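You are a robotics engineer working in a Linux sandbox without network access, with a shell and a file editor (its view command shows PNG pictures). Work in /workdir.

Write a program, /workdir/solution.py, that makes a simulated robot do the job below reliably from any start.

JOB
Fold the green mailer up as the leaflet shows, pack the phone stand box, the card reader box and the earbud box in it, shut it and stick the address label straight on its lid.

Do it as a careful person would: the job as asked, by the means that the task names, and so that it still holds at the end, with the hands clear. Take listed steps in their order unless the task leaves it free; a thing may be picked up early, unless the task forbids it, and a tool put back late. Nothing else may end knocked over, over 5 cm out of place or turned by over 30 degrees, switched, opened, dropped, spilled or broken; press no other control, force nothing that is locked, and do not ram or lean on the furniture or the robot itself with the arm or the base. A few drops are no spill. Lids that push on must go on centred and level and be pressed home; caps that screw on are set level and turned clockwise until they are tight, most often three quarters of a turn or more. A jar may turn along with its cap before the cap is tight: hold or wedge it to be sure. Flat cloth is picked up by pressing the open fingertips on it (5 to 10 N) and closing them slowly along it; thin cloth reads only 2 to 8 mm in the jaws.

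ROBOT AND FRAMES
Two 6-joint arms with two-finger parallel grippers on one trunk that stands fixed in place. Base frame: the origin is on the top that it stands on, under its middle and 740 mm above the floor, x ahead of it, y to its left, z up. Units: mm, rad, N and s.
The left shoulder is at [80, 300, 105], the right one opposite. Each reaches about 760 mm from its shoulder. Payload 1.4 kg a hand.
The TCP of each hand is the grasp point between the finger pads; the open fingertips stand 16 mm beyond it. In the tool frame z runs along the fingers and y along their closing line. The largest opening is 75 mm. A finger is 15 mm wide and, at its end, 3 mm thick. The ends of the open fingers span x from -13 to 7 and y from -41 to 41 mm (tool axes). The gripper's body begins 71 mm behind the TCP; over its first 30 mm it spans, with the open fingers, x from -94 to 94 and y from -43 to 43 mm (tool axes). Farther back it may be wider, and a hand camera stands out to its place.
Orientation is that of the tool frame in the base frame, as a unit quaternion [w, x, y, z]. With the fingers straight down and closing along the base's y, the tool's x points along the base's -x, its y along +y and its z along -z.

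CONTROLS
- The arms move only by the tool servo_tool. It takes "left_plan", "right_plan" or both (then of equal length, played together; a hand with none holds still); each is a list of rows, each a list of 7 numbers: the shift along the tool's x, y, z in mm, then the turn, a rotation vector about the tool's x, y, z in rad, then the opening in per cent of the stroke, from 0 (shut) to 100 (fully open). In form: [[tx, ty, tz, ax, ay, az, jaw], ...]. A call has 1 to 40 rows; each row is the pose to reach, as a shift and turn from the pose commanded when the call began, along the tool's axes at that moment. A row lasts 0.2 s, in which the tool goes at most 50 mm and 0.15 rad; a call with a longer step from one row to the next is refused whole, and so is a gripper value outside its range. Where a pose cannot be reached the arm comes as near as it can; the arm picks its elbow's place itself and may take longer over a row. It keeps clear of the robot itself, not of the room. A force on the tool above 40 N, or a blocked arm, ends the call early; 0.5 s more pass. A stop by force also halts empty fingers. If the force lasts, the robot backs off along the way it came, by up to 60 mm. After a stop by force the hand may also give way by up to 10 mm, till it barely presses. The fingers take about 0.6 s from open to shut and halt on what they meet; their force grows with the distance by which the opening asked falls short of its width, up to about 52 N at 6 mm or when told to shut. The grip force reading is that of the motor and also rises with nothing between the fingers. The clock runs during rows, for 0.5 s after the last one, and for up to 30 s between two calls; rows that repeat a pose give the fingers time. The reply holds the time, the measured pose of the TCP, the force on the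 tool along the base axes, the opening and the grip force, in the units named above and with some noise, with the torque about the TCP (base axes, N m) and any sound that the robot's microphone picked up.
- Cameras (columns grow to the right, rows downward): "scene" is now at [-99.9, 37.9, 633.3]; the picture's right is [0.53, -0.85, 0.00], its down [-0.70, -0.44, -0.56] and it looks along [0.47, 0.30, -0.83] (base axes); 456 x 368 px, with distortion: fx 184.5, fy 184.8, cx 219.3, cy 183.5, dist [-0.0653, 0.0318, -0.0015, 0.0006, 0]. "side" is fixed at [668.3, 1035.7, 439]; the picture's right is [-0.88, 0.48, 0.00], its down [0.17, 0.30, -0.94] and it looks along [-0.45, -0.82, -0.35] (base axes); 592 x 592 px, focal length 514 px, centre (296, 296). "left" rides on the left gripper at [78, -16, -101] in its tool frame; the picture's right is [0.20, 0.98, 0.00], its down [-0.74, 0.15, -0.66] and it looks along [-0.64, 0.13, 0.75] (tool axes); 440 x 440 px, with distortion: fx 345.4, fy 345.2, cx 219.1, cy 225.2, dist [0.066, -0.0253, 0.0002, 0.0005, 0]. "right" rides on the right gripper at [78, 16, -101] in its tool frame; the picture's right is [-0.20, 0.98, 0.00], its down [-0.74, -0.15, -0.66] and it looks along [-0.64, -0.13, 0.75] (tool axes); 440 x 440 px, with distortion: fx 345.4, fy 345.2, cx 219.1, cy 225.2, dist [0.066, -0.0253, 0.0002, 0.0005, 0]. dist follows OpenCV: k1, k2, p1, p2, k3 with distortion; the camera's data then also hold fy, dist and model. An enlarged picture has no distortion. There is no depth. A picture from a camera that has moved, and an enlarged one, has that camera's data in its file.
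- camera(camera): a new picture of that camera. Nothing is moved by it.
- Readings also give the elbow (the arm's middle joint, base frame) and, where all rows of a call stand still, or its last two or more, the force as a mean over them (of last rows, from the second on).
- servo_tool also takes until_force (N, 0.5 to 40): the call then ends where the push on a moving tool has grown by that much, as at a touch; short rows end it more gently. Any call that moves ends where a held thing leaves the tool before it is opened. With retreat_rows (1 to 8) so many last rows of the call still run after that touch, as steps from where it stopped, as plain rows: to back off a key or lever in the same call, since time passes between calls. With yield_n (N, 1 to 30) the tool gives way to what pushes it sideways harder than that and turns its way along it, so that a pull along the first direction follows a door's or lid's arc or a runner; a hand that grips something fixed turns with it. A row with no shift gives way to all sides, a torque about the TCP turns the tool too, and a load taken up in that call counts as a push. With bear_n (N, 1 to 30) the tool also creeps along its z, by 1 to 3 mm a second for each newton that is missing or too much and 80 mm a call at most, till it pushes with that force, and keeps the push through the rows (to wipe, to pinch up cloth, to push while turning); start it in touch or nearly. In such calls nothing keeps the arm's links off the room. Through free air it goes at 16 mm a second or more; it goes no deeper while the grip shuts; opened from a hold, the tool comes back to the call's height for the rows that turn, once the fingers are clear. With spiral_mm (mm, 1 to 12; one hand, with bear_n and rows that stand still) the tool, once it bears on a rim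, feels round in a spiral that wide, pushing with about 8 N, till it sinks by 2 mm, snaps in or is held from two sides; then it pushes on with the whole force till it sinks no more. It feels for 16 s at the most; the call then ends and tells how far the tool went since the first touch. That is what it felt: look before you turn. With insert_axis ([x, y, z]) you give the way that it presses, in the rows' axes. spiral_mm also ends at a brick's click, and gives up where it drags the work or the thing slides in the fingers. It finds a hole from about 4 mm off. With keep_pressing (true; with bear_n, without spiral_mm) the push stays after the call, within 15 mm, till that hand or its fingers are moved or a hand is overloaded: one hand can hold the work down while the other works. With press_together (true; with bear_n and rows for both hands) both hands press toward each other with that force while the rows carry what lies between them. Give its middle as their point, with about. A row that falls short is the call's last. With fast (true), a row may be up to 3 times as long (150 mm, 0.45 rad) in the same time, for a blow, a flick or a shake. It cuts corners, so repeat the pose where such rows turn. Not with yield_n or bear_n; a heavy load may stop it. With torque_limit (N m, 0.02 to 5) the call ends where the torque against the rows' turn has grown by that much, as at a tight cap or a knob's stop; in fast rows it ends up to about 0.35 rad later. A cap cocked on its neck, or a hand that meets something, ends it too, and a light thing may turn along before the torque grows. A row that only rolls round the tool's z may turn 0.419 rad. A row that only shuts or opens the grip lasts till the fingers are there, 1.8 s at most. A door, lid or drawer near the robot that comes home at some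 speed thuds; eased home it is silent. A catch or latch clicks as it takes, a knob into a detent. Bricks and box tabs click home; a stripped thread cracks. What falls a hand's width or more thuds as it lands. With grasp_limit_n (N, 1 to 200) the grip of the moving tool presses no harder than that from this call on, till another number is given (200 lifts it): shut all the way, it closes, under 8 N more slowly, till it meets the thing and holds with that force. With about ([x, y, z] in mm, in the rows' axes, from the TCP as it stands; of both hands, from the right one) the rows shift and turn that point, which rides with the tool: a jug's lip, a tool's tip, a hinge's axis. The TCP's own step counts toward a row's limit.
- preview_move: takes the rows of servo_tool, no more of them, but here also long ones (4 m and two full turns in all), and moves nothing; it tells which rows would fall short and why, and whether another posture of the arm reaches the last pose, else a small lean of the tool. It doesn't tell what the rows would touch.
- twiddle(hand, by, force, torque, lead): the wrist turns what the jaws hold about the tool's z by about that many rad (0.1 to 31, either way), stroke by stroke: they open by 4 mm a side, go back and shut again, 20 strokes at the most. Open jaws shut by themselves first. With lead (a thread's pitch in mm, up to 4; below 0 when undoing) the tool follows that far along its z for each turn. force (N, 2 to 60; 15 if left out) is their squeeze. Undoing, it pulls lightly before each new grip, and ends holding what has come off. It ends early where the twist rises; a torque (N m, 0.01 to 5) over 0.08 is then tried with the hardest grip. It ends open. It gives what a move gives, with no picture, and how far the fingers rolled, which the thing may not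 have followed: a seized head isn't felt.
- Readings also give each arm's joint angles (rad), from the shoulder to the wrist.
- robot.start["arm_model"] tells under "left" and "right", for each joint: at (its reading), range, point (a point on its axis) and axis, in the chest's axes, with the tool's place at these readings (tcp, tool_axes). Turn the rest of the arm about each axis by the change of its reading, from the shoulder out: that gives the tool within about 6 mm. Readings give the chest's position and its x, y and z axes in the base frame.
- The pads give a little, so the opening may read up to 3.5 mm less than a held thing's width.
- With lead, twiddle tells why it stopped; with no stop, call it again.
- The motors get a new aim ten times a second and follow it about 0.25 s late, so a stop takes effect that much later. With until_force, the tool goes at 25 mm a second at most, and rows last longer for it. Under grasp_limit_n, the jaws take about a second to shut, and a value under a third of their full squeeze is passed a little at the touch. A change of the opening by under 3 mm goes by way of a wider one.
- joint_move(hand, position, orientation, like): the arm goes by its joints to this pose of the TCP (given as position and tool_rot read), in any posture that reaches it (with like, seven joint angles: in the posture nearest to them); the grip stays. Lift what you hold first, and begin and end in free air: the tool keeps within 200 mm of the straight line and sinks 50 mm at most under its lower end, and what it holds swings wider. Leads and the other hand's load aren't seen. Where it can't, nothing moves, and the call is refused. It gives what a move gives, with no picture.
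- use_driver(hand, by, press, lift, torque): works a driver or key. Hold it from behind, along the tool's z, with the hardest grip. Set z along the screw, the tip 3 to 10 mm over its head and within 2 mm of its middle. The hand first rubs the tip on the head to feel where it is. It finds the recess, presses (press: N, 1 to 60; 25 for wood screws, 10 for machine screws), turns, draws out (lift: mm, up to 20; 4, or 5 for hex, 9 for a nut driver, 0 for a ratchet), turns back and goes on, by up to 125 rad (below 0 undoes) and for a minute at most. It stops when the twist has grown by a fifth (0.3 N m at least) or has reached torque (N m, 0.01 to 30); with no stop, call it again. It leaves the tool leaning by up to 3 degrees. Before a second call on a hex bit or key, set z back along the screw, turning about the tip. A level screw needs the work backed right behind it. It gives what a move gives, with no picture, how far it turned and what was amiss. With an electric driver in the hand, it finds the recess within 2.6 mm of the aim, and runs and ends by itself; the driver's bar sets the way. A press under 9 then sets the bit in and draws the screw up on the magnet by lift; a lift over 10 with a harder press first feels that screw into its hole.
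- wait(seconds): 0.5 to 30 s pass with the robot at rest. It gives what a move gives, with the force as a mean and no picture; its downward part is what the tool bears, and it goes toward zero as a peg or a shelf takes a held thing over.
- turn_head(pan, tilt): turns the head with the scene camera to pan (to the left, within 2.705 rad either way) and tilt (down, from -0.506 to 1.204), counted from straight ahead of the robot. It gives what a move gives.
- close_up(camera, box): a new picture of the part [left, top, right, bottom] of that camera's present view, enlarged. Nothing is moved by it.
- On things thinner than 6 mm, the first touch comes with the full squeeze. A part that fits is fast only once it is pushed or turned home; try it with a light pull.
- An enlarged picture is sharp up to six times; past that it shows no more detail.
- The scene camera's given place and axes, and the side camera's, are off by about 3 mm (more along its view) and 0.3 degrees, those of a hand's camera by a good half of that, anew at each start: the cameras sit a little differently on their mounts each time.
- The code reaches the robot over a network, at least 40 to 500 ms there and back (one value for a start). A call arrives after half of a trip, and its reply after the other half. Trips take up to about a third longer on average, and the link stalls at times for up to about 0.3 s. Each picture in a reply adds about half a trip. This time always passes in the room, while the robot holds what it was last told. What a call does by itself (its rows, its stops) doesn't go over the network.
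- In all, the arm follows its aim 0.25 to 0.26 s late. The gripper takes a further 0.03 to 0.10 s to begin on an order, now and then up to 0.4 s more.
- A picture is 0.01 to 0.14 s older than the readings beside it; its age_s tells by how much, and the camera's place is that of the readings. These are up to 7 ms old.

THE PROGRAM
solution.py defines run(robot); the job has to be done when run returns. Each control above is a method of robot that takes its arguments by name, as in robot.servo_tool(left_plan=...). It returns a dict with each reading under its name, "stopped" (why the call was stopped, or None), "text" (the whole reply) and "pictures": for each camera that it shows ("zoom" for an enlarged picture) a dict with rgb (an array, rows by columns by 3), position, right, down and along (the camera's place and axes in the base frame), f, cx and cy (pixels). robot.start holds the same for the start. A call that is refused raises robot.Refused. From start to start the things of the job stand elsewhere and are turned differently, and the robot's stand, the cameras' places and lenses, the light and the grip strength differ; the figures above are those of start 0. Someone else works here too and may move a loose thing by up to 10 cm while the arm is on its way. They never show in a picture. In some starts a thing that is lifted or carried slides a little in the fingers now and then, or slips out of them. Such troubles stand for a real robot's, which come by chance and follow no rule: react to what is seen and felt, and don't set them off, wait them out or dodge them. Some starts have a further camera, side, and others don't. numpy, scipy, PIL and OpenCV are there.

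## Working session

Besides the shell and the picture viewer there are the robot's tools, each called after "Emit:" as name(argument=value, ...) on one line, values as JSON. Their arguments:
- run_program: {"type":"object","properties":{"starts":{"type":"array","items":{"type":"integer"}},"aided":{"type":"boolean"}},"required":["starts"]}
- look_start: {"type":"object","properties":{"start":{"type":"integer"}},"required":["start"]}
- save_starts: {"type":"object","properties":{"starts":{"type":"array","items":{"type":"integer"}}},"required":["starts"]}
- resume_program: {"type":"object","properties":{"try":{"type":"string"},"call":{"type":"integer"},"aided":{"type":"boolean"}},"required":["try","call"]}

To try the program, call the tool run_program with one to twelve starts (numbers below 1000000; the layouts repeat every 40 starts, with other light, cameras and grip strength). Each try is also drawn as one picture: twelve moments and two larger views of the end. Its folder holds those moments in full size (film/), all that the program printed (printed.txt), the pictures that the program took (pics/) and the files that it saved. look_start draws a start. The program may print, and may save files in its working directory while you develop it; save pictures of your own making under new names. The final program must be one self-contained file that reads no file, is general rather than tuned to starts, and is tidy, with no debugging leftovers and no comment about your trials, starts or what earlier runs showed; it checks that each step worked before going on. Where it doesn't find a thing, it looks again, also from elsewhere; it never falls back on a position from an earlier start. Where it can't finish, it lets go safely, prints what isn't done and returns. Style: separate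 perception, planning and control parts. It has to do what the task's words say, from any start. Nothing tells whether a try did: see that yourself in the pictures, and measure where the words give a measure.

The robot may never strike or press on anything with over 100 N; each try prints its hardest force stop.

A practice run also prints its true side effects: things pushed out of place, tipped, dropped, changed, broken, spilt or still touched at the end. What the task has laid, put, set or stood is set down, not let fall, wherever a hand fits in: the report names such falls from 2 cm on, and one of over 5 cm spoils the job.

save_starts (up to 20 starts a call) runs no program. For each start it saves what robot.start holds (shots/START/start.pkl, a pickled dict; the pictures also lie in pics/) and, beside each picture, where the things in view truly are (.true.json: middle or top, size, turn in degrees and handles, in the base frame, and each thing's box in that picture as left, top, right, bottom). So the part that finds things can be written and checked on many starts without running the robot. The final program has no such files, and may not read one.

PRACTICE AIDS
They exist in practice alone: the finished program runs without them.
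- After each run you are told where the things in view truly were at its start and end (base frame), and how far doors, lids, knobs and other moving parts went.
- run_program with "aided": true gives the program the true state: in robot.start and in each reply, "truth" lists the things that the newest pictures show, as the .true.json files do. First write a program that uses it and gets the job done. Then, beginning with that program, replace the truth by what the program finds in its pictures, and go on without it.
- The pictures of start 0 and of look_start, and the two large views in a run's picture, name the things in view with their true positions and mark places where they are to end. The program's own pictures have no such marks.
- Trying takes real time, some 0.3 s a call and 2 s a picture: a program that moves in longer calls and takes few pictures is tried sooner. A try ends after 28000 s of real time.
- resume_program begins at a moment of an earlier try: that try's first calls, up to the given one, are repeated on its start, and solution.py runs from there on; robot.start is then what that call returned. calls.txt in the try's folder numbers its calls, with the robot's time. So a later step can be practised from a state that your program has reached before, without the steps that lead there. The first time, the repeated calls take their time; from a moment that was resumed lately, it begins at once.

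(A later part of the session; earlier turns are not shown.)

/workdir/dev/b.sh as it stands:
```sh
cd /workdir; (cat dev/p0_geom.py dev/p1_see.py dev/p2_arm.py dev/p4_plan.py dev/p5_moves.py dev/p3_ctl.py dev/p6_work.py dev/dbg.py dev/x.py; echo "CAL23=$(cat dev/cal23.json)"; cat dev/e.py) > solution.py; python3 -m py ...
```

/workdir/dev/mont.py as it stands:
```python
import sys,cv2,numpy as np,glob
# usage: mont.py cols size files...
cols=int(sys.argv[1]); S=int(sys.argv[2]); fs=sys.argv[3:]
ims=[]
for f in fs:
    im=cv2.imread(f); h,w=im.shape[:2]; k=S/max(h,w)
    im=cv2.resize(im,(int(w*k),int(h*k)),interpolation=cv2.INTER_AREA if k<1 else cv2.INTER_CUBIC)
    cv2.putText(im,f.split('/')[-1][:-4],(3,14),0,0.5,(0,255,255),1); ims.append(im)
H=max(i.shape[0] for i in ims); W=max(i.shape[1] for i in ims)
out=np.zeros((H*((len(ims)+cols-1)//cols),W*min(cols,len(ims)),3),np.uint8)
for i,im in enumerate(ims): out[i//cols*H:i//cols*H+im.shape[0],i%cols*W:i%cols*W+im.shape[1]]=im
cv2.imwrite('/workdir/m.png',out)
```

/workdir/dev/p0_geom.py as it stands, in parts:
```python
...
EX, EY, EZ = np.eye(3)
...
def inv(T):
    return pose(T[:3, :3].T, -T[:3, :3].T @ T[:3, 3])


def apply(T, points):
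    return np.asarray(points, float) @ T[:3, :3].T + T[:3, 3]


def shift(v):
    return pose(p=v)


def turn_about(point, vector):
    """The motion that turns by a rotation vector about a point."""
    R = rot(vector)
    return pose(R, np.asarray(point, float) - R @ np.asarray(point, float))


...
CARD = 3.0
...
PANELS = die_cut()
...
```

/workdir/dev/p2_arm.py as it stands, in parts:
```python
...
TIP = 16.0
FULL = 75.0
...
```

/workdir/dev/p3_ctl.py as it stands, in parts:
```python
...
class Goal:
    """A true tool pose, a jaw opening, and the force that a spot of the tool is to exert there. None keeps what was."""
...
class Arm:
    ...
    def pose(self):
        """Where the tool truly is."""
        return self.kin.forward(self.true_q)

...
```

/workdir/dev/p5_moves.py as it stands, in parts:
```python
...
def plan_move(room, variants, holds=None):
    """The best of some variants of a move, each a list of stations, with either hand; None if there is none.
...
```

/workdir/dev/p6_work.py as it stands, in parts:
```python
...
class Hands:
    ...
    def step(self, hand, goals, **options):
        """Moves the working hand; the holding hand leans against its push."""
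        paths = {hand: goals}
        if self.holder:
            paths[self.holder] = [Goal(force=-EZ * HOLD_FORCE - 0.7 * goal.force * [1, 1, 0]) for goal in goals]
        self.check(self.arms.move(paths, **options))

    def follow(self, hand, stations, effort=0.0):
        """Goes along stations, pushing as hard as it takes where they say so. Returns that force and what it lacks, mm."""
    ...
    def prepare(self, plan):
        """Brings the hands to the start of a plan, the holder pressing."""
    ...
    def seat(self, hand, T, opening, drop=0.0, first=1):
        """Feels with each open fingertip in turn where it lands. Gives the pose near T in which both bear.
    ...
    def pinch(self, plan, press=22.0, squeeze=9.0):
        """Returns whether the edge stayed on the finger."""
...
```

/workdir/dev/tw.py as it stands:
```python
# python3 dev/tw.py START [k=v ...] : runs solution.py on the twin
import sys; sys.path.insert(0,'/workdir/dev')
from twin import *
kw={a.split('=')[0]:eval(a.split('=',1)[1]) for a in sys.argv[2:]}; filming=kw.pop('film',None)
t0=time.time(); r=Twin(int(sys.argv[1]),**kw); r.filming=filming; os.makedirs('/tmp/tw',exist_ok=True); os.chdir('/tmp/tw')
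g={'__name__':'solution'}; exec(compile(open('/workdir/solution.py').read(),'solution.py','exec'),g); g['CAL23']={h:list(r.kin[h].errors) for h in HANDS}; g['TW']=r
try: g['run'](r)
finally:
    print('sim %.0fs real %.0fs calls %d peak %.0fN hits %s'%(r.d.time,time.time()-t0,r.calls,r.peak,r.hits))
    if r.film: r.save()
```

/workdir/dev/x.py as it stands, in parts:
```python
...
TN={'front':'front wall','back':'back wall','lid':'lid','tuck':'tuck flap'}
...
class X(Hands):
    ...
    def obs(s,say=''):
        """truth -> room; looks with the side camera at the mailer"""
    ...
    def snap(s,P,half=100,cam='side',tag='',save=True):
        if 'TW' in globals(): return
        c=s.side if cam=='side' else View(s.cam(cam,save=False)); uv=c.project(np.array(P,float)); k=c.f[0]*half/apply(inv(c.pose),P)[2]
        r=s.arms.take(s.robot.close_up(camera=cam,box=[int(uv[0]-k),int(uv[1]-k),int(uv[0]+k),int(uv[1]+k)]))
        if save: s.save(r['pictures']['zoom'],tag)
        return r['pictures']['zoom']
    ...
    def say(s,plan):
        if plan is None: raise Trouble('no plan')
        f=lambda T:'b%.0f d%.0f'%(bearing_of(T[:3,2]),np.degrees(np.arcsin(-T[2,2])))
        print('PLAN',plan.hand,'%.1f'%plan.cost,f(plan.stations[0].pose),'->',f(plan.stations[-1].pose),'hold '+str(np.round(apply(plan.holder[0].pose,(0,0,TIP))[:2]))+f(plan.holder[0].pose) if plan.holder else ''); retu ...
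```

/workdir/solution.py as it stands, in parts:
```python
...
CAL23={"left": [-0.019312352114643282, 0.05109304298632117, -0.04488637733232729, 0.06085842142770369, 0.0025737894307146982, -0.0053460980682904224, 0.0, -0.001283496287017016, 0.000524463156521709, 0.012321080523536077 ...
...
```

Emit:
run_program(starts=[23], aided=true)

```text
start 23: the program ran to its end; ended at 136 s after 84 calls; force stops 0; side effects: order left back ear is still touched; picture: runs/033_start23/film.png
truly, at the start (base frame, mm): green mailer middle [259.0, 95.0, 2.0], turned 86.0 degrees; phone stand box middle [284.0, -264.0, 9.0], turned 64.0 degrees; green mailer inside top [255.0, 95.0, 3.0], turned 86.0 degrees; card reader box middle [3.0, -109.0, 9.0], turned 95.0 degrees; earbud box middle [328.0, -152.0, 10.0], turned -24.0 degrees; address label middle [266.0, 519.0, 75.0], turned 106.0 degrees; green mailer right front ear middle [360.0, 216.0, 2.0], turned to -0.0 degrees (shut 90.0, open 0.0); green mailer right inner wall middle [272.0, 301.0, 2.0], turned to 0.0 degrees (shut 90.0, open 0.0); green mailer right wall top middle [270.0, 266.0, 2.0], turned to 0.0 degrees (shut 90.0, open 0.0); green mailer right outer wall middle [268.0, 230.0, 2.0], turned to 0.0 degrees (shut 90.0, open 0.0); green mailer front wall middle [352.0, 89.0, 2.0], turned to 0.0 degrees (shut 90.0, open 0.0); green mailer right back ear middle [175.0, 228.0, 2.0], turned to 0.0 degrees (shut 90.0, open 0.0); green mailer left inner wall middle [246.0, -112.0, 2.0], turned to 0.0 degrees (shut 90.0, open 0.0); label feeder middle [230.0, 509.0, 38.0], turned 106.0 degrees; green mailer left front ear middle [343.0, -38.0, 2.0], turned to -0.0 degrees (shut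 90.0, open 0.0); green mailer left wall top middle [248.0, -77.0, 2.0], turned to 0.0 degrees (shut 90.0, open 0.0)
truly, at the end (base frame, mm): green mailer middle [274.0, 87.0, 2.0], turned 78.0 degrees; phone stand box middle [284.0, -264.0, 9.0], turned 64.0 degrees; green mailer inside top [270.0, 88.0, 3.0], turned 78.0 degrees; card reader box middle [3.0, -109.0, 9.0], turned 95.0 degrees; earbud box middle [347.0, -157.0, 10.0], turned -22.0 degrees; address label middle [266.0, 519.0, 75.0], turned 106.0 degrees; green mailer left back ear middle [157.0, -19.0, 2.0], turned to 0.0 degrees (shut 90.0, open 0.0); green mailer back wall middle [181.0, 107.0, 2.0], turned to -0.0 degrees (shut 90.0, open 0.0); green mailer left lid wing middle [67.0, 12.0, 2.0], turned to 0.3 degrees (shut 90.0, open 0.0); green mailer right outer wall middle [301.0, 220.0, 2.0], turned to 0.2 degrees (shut 90.0, open 0.0); green mailer front wall middle [365.0, 68.0, 2.0], turned to 0.2 degrees (shut 90.0, open 0.0); green mailer left outer wall middle [246.0, -46.0, 2.0], turned to 0.1 degrees (shut 90.0, open 0.0); green mailer left wall top middle [238.0, -81.0, 2.0], turned to 0.1 degrees (shut 90.0, open 0.0); green mailer right back ear middle [209.0, 231.0, 2.0], turned to 0.2 degrees (shut 90.0, open 0.0); green mailer left inner wall middle [231.0, -115.0, 5.0], turned to 6.7 degrees (shut 90.0, open 0.0); green mailer lid middle [91.0, 125.0, 2.0], turned to 0.0 degrees (shut 90.0, open 0.0)
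truly, parts that move: green mailer right front ear turns from 90 (shut) to 0 (open) degrees: -0 at the start, -0 to -0 on the way, 0 at the end; green mailer right inner wall turns from 90 (shut) to 0 (open) degrees: 0 at the start, 0 to 19.6 on the way, 5.2 at the end; green mailer right wall top turns from 90 (shut) to 0 (open) degrees: 0 at the start, 0 to 9.8 on the way, 0.4 at the end; green mailer right outer wall turns from 90 (shut) to 0 (open) degrees: 0 at the start, -0.2 to 0.2 on the way, 0.2 at the end; green mailer front wall turns from 90 (shut) to 0 (open) degrees: 0 at the start, 0 to 0.2 on the way, 0.2 at the end; green mailer right back ear turns from 90 (shut) to 0 (open) degrees: 0 at the start, 0 to 0.2 on the way, 0.2 at the end; green mailer left inner wall turns from 90 (shut) to 0 (open) degrees: 0 at the start, -0.3 to 22.5 on the way, 6.7 at the end; green mailer left front ear turns from 90 (shut) to 0 (open) degrees: -0 at the start, -0 to 0.1 on the way, 0.1 at the end
4] -5.2 
inner+ 27
PLAN left 3.2 b0 d90 -> b90 d63 
  near [-31 209  14] e [ 1 -1  0] f0.0 w75 M[0 0] y0 t0  
  feel 4.1
  feel 1.4
  down [-34 212   3] e [-2  2  0] f0.0 w75 M[0 0] y0 t0  
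  down [-33 212   3] e [-1  2  0] f0.0 w71 M[0 1] y0 t0  
  lift [-32 205  20] e [0 2 1] f0.0 w68 M[0 1] y0 t0 top+=10 inner+=20 
  lift [-34 211  11] e [-2  4  2] f0.0 w68 M[2 2] y0 t0 inner+=13 
True inner+=5
OBS  t=0 [282.7  96.1] -4.6 inner+=5
inner- 27
PLAN left 3.2 b0 d82 -> b-73 d62 
  near [ -27 -210   13] e [ 0  0 -2] f0.0 w73 M[0 0] y-0 t0  
  feel 1.8
  feel -0.9
  down [ -24 -211    0] e [ 3 -1 -4] f0.0 w73 M[ 0 -2] y-0 t0  
  down [ -24 -211    1] e [ 3 -1 -3] f0.0 w72 M[ 0 -2] y-0 t0  
  lift [ -24 -207   18] e [ 3 -4 -2] f0.0 w66 M[ 0 -1] y-0 t0 top-=9 inner-=22 
  lift [ -23 -213    9] e [ 4 -7 -1] f0.0 w66 M[ 0 -1] y-0 t0 inner-=13 
True inner-=7
OBS  t=0 [283.   95.7] -4.5 inner+=5 inner-=7
back ear- 27
PLAN left 3.2 b0 d90 -> b-90 d63 
  near [ -86 -131   14] e [ 1 -2  0] f0.0 w68 M[0 0] y-1 t0  
  feel 3.0
  feel 1.6
  down [ -87 -131    2] e [ 0 -2 -1] f0.0 w68 M[ 0 -2] y0 t0  
  down [ -87 -131    2] e [ 0 -2 -1] f0.0 w56 M[ 0 -2] y0 t0  
  lift [ -88 -117   10] e [-1  6 -7] f0.0 w25 M[ 0 -5] y0 t0  
  lift [ -88 -116    3] e [-1 10 -6] f0.0 w0 M[ -1 -13] y-1 t0  
False inner-=7
OBS  t=0 [280.6  82.9] -4.7 inner+=5 inner-=7
back ear- 36
PLAN left 1.7 b0 d90 -> b-90 d54 
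  near [ -85 -129   13] e [ 2  0 -1] f0.0 w68 M[0 0] y-0 t0  
  feel 3.4
  feel 0.3
  down [ -86 -132    2] e [ 1 -3 -1] f0.0 w68 M[0 0] y-0 t0  
  down [ -86 -131    1] e [ 1 -2 -2] f0.0 w67 M[0 0] y-0 t0  
  lift [ -87 -121   19] e [ 0 -1 -3] f0.0 w48 M[0 2] y-0 t0 be-=13 
  lift [ -86 -120    5] e [ 1  6 -5] f0.0 w17 M[ 0 -4] y-0 t0 be-=12 
False be-=11 inner-=7
OBS  t=0 [279.3  78.1] -5.1 inner+=5 be-=11 inner-=7
PLAN right 1.9 b146 d31 -> b146 d31 hold [-19.  30.]b-72 d77
  near [ -98 -173    9] e [0 0 0] f0.0 w75 M[0 0] y0 t0  
  feel 0.4
  down [ -99 -170    5] e [-1 -1  1] f0.0 w75 M[0 0] y0 t0  
  under [-104 -166    6] e [ -6 -17   1] f0.0 w75 M[-1  2] y-1 t0  
  deep [-111  -92    7] e [-3 -4  3] f0.0 w75 M[-6  8] y-7 t0  
   [-108  -87   15] e [-1  1  1] f2.4 w75 M[-6  8] y-7 t0 be-=8 
   [-103  -86   23] e [0 2 1] f2.4 w75 M[-6  8] y-7 t0 be-=8 
   [-97 -85  33] e [2 3 3] f2.4 w75 M[-6  8] y-7 t0 be-=8 
   [-99 -87  32] e [0 1 2] f0.0 w75 M[-6  8] y-7 t0 be-=8 
   [-99 -87  32] e [0 1 2] f0.0 w75 M[-6  8] y-7 t0 be-=8 
OBS lift t=0 [273.6  87.2] -11.9 inner+=5 inner-=7
```

```bash
cd /workdir; head -8 runs/033_start23/printed.txt; cat dev/m.sh; ls runs/033_start23 runs/033_start23/film; sed -n 1,200p runs/033_start23/calls.txt | cut -c1-110 | tail -22
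```

```text
OBS  t=0 [258.8  95.2] -4.0 
PLAN left 0.2 b30 d90 -> b30 d90 
  feel 4.3
  feel 2.8
believed [292.78  99.94] 7.140333244054243
OBS  t=0 [280.6  94.4] -5.2 
inner+ 27
PLAN left 3.2 b0 d90 -> b90 d63 
# m.sh cols size glob  (newest run)
R=$(ls -d /workdir/runs/* | tail -1); python3 /workdir/dev/mont.py $1 $2 $R/${3:-s[0-9]*.png}
runs/033_start23:
calls.txt
film
film.png
pics
printed.txt
s01_.png
s02_.png
s03_.png
s04_.png
s05_.png
s06_.png
s07_lift.png
solution.py

runs/033_start23/film:
00_0s.png
01_11s.png
02_24s.png
03_39s.png
04_50s.png
05_61s.png
06_66s.png
07_79s.png
08_90s.png
09_107s.png
10_122s.png
11_136s.png
63 100.7 s servo_tool
64 103.2 s servo_tool
65 105.1 s servo_tool
66 106.8 s servo_tool
67 106.8 s close_up
68 114.7 s servo_tool
69 115.7 s servo_tool
70 117.5 s servo_tool
71 122.4 s servo_tool
72 123.4 s servo_tool
73 124.4 s servo_tool
74 125.8 s servo_tool
75 126.7 s servo_tool
76 127.7 s servo_tool
77 129.7 s servo_tool
78 130.6 s servo_tool
79 131.4 s servo_tool
80 132.2 s servo_tool
81 133.0 s servo_tool
82 134.5 s servo_tool
83 135.5 s servo_tool
84 135.6 s close_up
```

View /workdir/runs/033_start23/film.png

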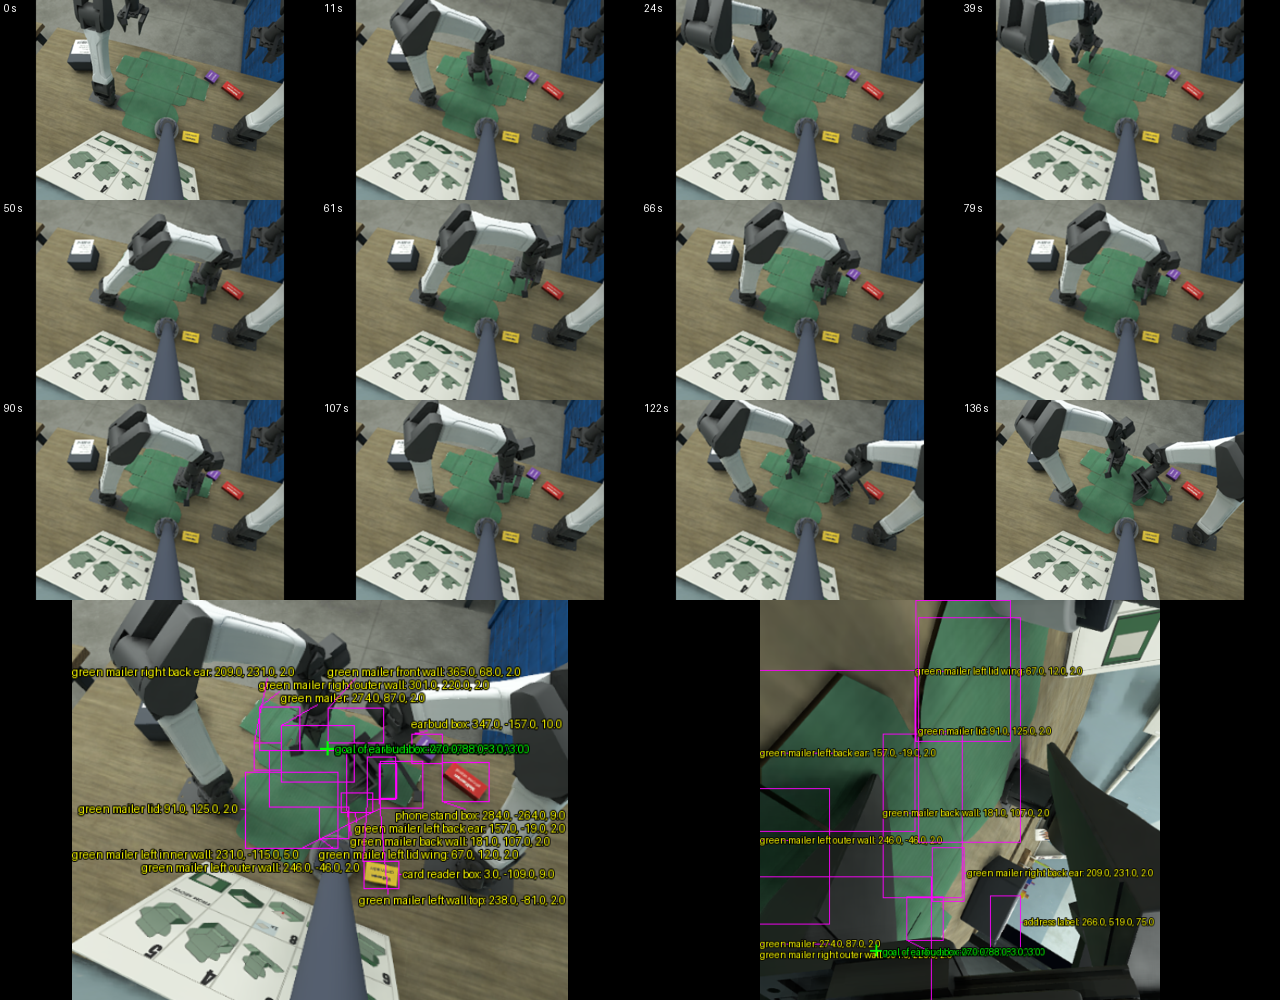

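```bash
cd /workdir
cat > dev/e.py <<'E'
def pin(c,name,along,most,press,squeeze,tag,steps):
    plan=c.say(plan_move(c.room,lambda:[pinch(name,c.angles,along,most)]))
    self=c; hand, arm = plan.hand, self.arms[plan.hand]
    self.prepare(plan)
    above, near, _, down, *lift = plan.stations
    self.follow(hand, [near])
    first = -1 if lift[-1].pose[2, 1] > 0 else 1
    level = self.room.place @ down.pose; f0=arm.force
    T, (inner, outer) = self.seat(hand, level, down.opening, CARD, first)
    press = -press * EZ; B=inv(c.room.place); ax=c.room.place[:3,:3]@PANELS[name].axis
    def rep(k):
        c.snap(apply(arm.pose,(0,0,TIP)),55,tag=tag+k)
        P=B@arm.pose; w=arm.opening; m=c.arms.tr['green mailer']
        print(k,'roll %.1f'%np.degrees(np.arcsin(-first*P[2,1])),'in',apply(P,(1,first*w/2,TIP)).round(1),'out',apply(P,(1,-first*w/2,TIP)).round(1),'w%.1f g%.1f'%(w,arm.grip),'F',(arm.force-f0).round(0),c.arms.tr[TN[name]]['now'],apply(B,m['centre'])[:2].round(0))
    self.step(hand, [Goal(T, force=press * t, spot=(inner + outer) / 2) for t in (0.6, 1)]); rep('seat')
    pivot=apply(T,inner)
    self.step(hand, [Goal(opening=0, force=press, spot=(inner + outer) / 2)]+[Goal(turn_about(pivot,ax*np.radians(t))@T,None,press,(inner+outer)/2*(1-t)+inner*t) for t in np.linspace(0,1,10)], hold=2, grasp_limit_n=squeeze); rep('shut')
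    inner = inner + first * (arm.opening - down.opening) / 2 * EY
    T = shift(pivot - apply(T, inner)) @ T
    for a in steps:
        self.step(hand,[Goal(turn_about(pivot,ax*np.radians(a))@T,None,press,inner)],turn=0.05); rep('%d'%a)
        if arm.opening<45: break
    aim = arm.aim
    self.step(hand, [Goal(opening=min(arm.opening + 8, FULL)), Goal(shift(8 * EZ) @ aim), Goal(shift(40 * EZ) @ aim, FULL)], step=12, grasp_limit_n=200)
    c.obs()
def run(robot):
    c=X(robot,CAL23,23,False); c.obs()
    pin(c,'front',50,55,26,7,'a',(6,12,18,24,28,32,36,42,48,55))
    pin(c,'front',50,55,28,14,'b',(12,24,30,36,42,48,55))
E
sh dev/b.sh; export MALLOC_TRIM_THRESHOLD_=1000000000 MALLOC_MMAP_THRESHOLD_=1000000000; time python3 dev/tw.py 23 2>&1 | tail -32
```

```text
OBS  t=0 [259.  95.] -4.0 
PLAN left -1.2 b0 d90 -> b0 d35 
seat roll -2.0 in [ 56.7 -50.1   2.9] out [131.2 -49.9   0.3] w74.5 g0.0 F [ 0. -2. 25.] 0.056919951092614426 [ 0. -0.]
shut roll -1.3 in [ 57.9 -50.2   2.9] out [126.7 -50.    1.4] w68.8 g7.0 F [ 1.  0. 25.] 0.9908460028199095 [ 0. -0.]
6 roll 4.3 in [ 58.2 -50.2   3.2] out [126.4 -50.1   8.3] w68.3 g7.0 F [-1.  1. 22.] 6.908518311083688 [ 0. -0.]
12 roll 10.4 in [ 58.7 -50.3   3.6] out [125.1 -50.1  15.7] w67.5 g7.0 F [ 1.  5. 27.] 13.253015518721044 [ 0. -0.]
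18 roll 16.4 in [ 59.5 -50.3   3.9] out [123.  -50.2  22.6] w66.2 g7.0 F [ 4.  3. 22.] 19.195328681483574 [ 0. -0.]
24 roll 22.4 in [ 60.3 -50.4   4.3] out [120.3 -50.3  29.1] w64.9 g7.0 F [ 3. -1. 24.] 24.93888564416596 [-0. -0.]
28 roll 26.5 in [ 61.  -50.5   4.6] out [118.2 -50.3  33. ] w63.8 g7.0 F [ 2.  1. 21.] 28.467420718203165 [-0. -0.]
32 roll 30.4 in [ 61.6 -50.6   4.8] out [115.8 -50.4  36.7] w62.8 g7.0 F [ 1.  0. 21.] 31.85782855516309 [-0. -0.]
36 roll 34.3 in [ 61.9 -51.    5. ] out [112.5 -50.8  39.6] w61.3 g7.0 F [ 9. -2. 20.] 34.5194270691632 [-2. -1.]
42 roll 40.1 in [ 61.  -51.2   5.3] out [108.  -50.9  44.9] w61.5 g7.0 F [ 4.  2. 19.] 39.98303119874978 [-2. -1.]
48 roll 39.8 in [ 63.9 -49.5   6.2] out [ 63.9 -49.5   6.2] w-0.0 g7.0 F [ 2. -0. -0.] 10.804456411290756 [-0. -0.]
OBS  t=24 [258.6  94.7] -4.0 front=11
PLAN left -1.1 b0 d90 -> b0 d35 
seat roll -2.1 in [ 56.7 -50.1   3. ] out [131.2 -49.9   0.2] w74.5 g0.0 F [ 1.  0. 26.] 10.834660521052074 [ 0. -0.]
shut roll -1.1 in [ 60.4 -50.2   3. ] out [126.3 -50.2   1.7] w65.9 g14.0 F [-7. -4. 22.] 12.215381049164163 [ 1. -0.]
12 roll 10.7 in [ 61.1 -50.4   3.8] out [124.2 -50.3  15.7] w64.2 g14.0 F [-3.  2. 26.] 25.06914463167547 [ 1. -0.]
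24 roll 22.8 in [ 63.  -50.6   4.6] out [119.2 -50.6  28.1] w61.0 g14.0 F [ 1.  2. 20.] 37.20909041423388 [ 0. -0.]
30 roll 28.6 in [ 62.8 -50.8   4.9] out [115.8 -50.7  33.8] w60.4 g14.0 F [-1. -6. 21.] 43.17418520034371 [-0. -1.]
36 roll 34.4 in [ 62.2 -51.    5.4] out [111.8 -50.9  39.3] w60.0 g14.0 F [ 2. -1. 22.] 49.25693991180073 [-0. -1.]
42 roll 40.2 in [ 61.5 -51.2   5.7] out [107.1 -51.   44.2] w59.7 g14.0 F [ 4. -4. 22.] 55.35304723609959 [-1. -1.]
48 roll 46.0 in [ 60.7 -51.4   5.9] out [101.9 -51.1  48.6] w59.4 g14.0 F [ 1. -3. 20.] 61.48845102756086 [-1. -1.]
55 roll 52.6 in [ 59.6 -51.5   6.1] out [ 95.5 -51.2  53.1] w59.1 g14.0 F [ 2. -4. 21.] 68.56897597016413 [-2. -1.]
OBS  t=46 [250.8  94.1] -4.5 front=31
sim 46s real 7s calls 30 peak 31N hits {}
real	0m7.854s
user	0m7.594s
sys	0m0.336s
```

Emit:
run_program(starts=[23], aided=true)

```text
start 23: the program ran to its end; ended at 68 s after 61 calls; force stops 0; side effects: none; picture: runs/034_start23/film.png
truly, at the start (base frame, mm): green mailer middle [259.0, 95.0, 2.0], turned 86.0 degrees; phone stand box middle [284.0, -264.0, 9.0], turned 64.0 degrees; green mailer inside top [255.0, 95.0, 3.0], turned 86.0 degrees; card reader box middle [3.0, -109.0, 9.0], turned 95.0 degrees; earbud box middle [328.0, -152.0, 10.0], turned -24.0 degrees; address label middle [266.0, 519.0, 75.0], turned 106.0 degrees; green mailer right front ear middle [360.0, 216.0, 2.0], turned to -0.0 degrees (shut 90.0, open 0.0); green mailer right inner wall middle [272.0, 301.0, 2.0], turned to 0.0 degrees (shut 90.0, open 0.0); green mailer right wall top middle [270.0, 266.0, 2.0], turned to 0.0 degrees (shut 90.0, open 0.0); green mailer right outer wall middle [268.0, 230.0, 2.0], turned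 to 0.0 degrees (shut 90.0, open 0.0); green mailer front wall middle [352.0, 89.0, 2.0], turned to 0.0 degrees (shut 90.0, open 0.0); green mailer right back ear middle [175.0, 228.0, 2.0], turned to 0.0 degrees (shut 90.0, open 0.0); green mailer left inner wall middle [246.0, -112.0, 2.0], turned to 0.0 degrees (shut 90.0, open 0.0); label feeder middle [230.0, 509.0, 38.0], turned 106.0 degrees; green mailer left front ear middle [343.0, -38.0, 2.0], turned to -0.0 degrees (shut 90.0, open 0.0); green mailer left wall top middle [248.0, -77.0, 2.0], turned to 0.0 degrees (shut 90.0, open 0.0)
truly, at the end (base frame, mm): green mailer middle [268.0, 98.0, 2.0], turned 85.0 degrees; phone stand box middle [284.0, -264.0, 9.0], turned 64.0 degrees; green mailer inside top [264.0, 98.0, 3.0], turned 85.0 degrees; card reader box middle [3.0, -109.0, 9.0], turned 95.0 degrees; earbud box middle [338.0, -154.0, 10.0], turned -24.0 degrees; address label middle [266.0, 519.0, 75.0], turned 106.0 degrees; green mailer front wall middle [349.0, 91.0, 27.0], turned to 52.8 degrees (shut 90.0, open 0.0); green mailer left front ear middle [338.0, -36.0, 26.0], turned to 0.0 degrees (shut 90.0, open 0.0); green mailer left outer wall middle [257.0, -38.0, 2.0], turned to 0.1 degrees (shut 90.0, open 0.0); green mailer left wall top middle [254.0, -74.0, 2.0], turned to 0.0 degrees (shut 90.0, open 0.0); green mailer back wall middle [175.0, 105.0, 2.0], turned to 0.0 degrees (shut 90.0, open 0.0); green mailer right front ear middle [359.0, 218.0, 26.0], turned to 0.0 degrees (shut 90.0, open 0.0); green mailer left back ear middle [166.0, -22.0, 2.0], turned to 0.2 degrees (shut 90.0, open 0.0); green mailer left inner wall middle [251.0, -109.0, 2.0], turned to 0.0 degrees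 (shut 90.0, open 0.0); green mailer right outer wall middle [280.0, 233.0, 2.0], turned to 0.1 degrees (shut 90.0, open 0.0); green mailer right wall top middle [283.0, 269.0, 2.0], turned to -0.1 degrees (shut 90.0, open 0.0)
truly, parts that move: green mailer right front ear turns from 90 (shut) to 0 (open) degrees: -0 at the start, -0 to -0 on the way, 0 at the end; green mailer right inner wall turns from 90 (shut) to 0 (open) degrees: 0 at the start, 0 to 0 on the way, 0 at the end; green mailer right wall top turns from 90 (shut) to 0 (open) degrees: 0 at the start, -0.1 to 0 on the way, -0.1 at the end; green mailer right outer wall turns from 90 (shut) to 0 (open) degrees: 0 at the start, 0 to 0.2 on the way, 0.1 at the end; green mailer front wall turns from 90 (shut) to 0 (open) degrees: 0 at the start, 0 to 84.8 on the way, 52.8 at the end; green mailer right back ear turns from 90 (shut) to 0 (open) degrees: 0 at the start, 0 to 0 on the way, 0 at the end; green mailer left inner wall turns from 90 (shut) to 0 (open) degrees: 0 at the start, 0 to 0 on the way, 0 at the end; green mailer left front ear turns from 90 (shut) to 0 (open) degrees: -0 at the start, -0 to -0 on the way, 0 at the end
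OBS  t=0 [258.8  95.2] -4.0 
PLAN left -1.3 b0 d90 -> b0 d35 
seat roll -2.6 in [ 57.9 -51.7  -0.3] out [132.5 -51.8  -3.6] w74.7 g0.2 F [-1. -2. 17.] 0.0 [ 0. -1.]
shut roll -1.9 in [ 64.9 -51.4  -0.7] out [126.9 -51.3  -2.8] w62.1 g11.0 F [ 2. -2. 17.] 0.6 [ 1. -0.]
6 roll 3.9 in [ 63.  -53.4   0.5] out [125.1 -53.4   4.6] w62.2 g10.8 F [ 7. -8. 20.] 6.9 [ 1. -0.]
12 roll 9.8 in [ 61.5 -53.5   0.5] out [122.7 -53.4  11.1] w62.2 g10.5 F [ 6. -7. 19.] 12.8 [ 1. -0.]
18 roll 16.0 in [ 61.6 -52.8   1.2] out [121.4 -52.7  18.3] w62.2 g9.9 F [ 5. -8. 22.] 19.0 [ 1. -0.]
24 roll 21.6 in [ 60.4 -52.8   1.3] out [118.3 -52.7  24.3] w62.2 g10.2 F [ 6. -6. 21.] 24.9 [ 1. -0.]
28 roll 25.8 in [ 60.3 -53.2   2.1] out [116.  -53.2  29.1] w61.9 g10.2 F [ 5. -6. 21.] 29.1 [ 1. -0.]
32 roll 29.5 in [ 59.8 -53.3   2.2] out [113.7 -53.2  32.7] w62.0 g9.8 F [ 5. -8. 20.] 32.9 [ 1. -0.]
36 roll 33.3 in [ 59.6 -53.2   2.4] out [111.5 -53.2  36.5] w62.0 g9.9 F [ 4. -7. 20.] 36.7 [ 1. -0.]
42 roll 39.5 in [ 59.1 -53.5   2.7] out [106.7 -53.5  42. ] w61.7 g8.6 F [ 4. -8. 20.] 42.9 [ 1. -0.]
48 roll 45.2 in [ 58.6 -53.4   2.1] out [101.7 -53.6  45.5] w61.2 g7.5 F [ 5. -6. 18.] 48.7 [ 1. -0.]
55 roll 51.9 in [ 57.9 -53.7   2.4] out [ 95.7 -54.2  50.6] w61.2 g7.3 F [ 4. -9. 17.] 55.3 [ 1. -0.]
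OBS  t=0 [259.6  96. ] -3.6 front=24
PLAN left -1.0 b0 d90 -> b0 d35 
seat roll -2.5 in [ 58.1 -50.8  -0.6] out [130.4 -50.7  -3.8] w72.4 g0.0 F [ 4. -6. 17.] 24.0 [0. 0.]
shut roll -1.6 in [ 66.  -50.5  -0.3] out [122.3 -49.9  -1.8] w56.3 g9.6 F [ 4. -6. 19.] 26.4 [3. 0.]
12 roll 10.4 in [ 62.7 -52.8   1. ] out [117.3 -52.6  11. ] w55.5 g12.9 F [ 5. -5. 20.] 39.8 [3. 0.]
24 roll 21.8 in [ 61.5 -52.2   1.8] out [112.5 -52.   22.2] w54.9 g10.2 F [ 4. -5. 20.] 51.9 [3. 0.]
30 roll 28.2 in [ 61.1 -52.1   2.2] out [109.4 -51.8  28.1] w54.8 g15.4 F [ 3. -5. 19.] 58.9 [3. 0.]
36 roll 33.9 in [ 59.8 -52.3   1.8] out [104.8 -52.1  32.1] w54.2 g12.4 F [ 3. -5. 19.] 65.0 [3. 0.]
42 roll 39.6 in [ 59.1 -53.4   2.4] out [100.6 -53.2  36.7] w53.8 g9.7 F [ 3. -5. 19.] 71.1 [3. 0.]
48 roll 45.5 in [ 59.3 -53.7   3.3] out [ 96.2 -53.3  40.9] w52.7 g11.4 F [ 3. -4. 17.] 77.8 [3. 0.]
55 roll 52.1 in [ 57.8 -54.2   3. ] out [ 89.8 -53.9  44. ] w52.1 g10.3 F [ 3. -4. 17.] 84.8 [3. 0.]
OBS  t=0 [268.4  98. ] -4.7 front=53
```

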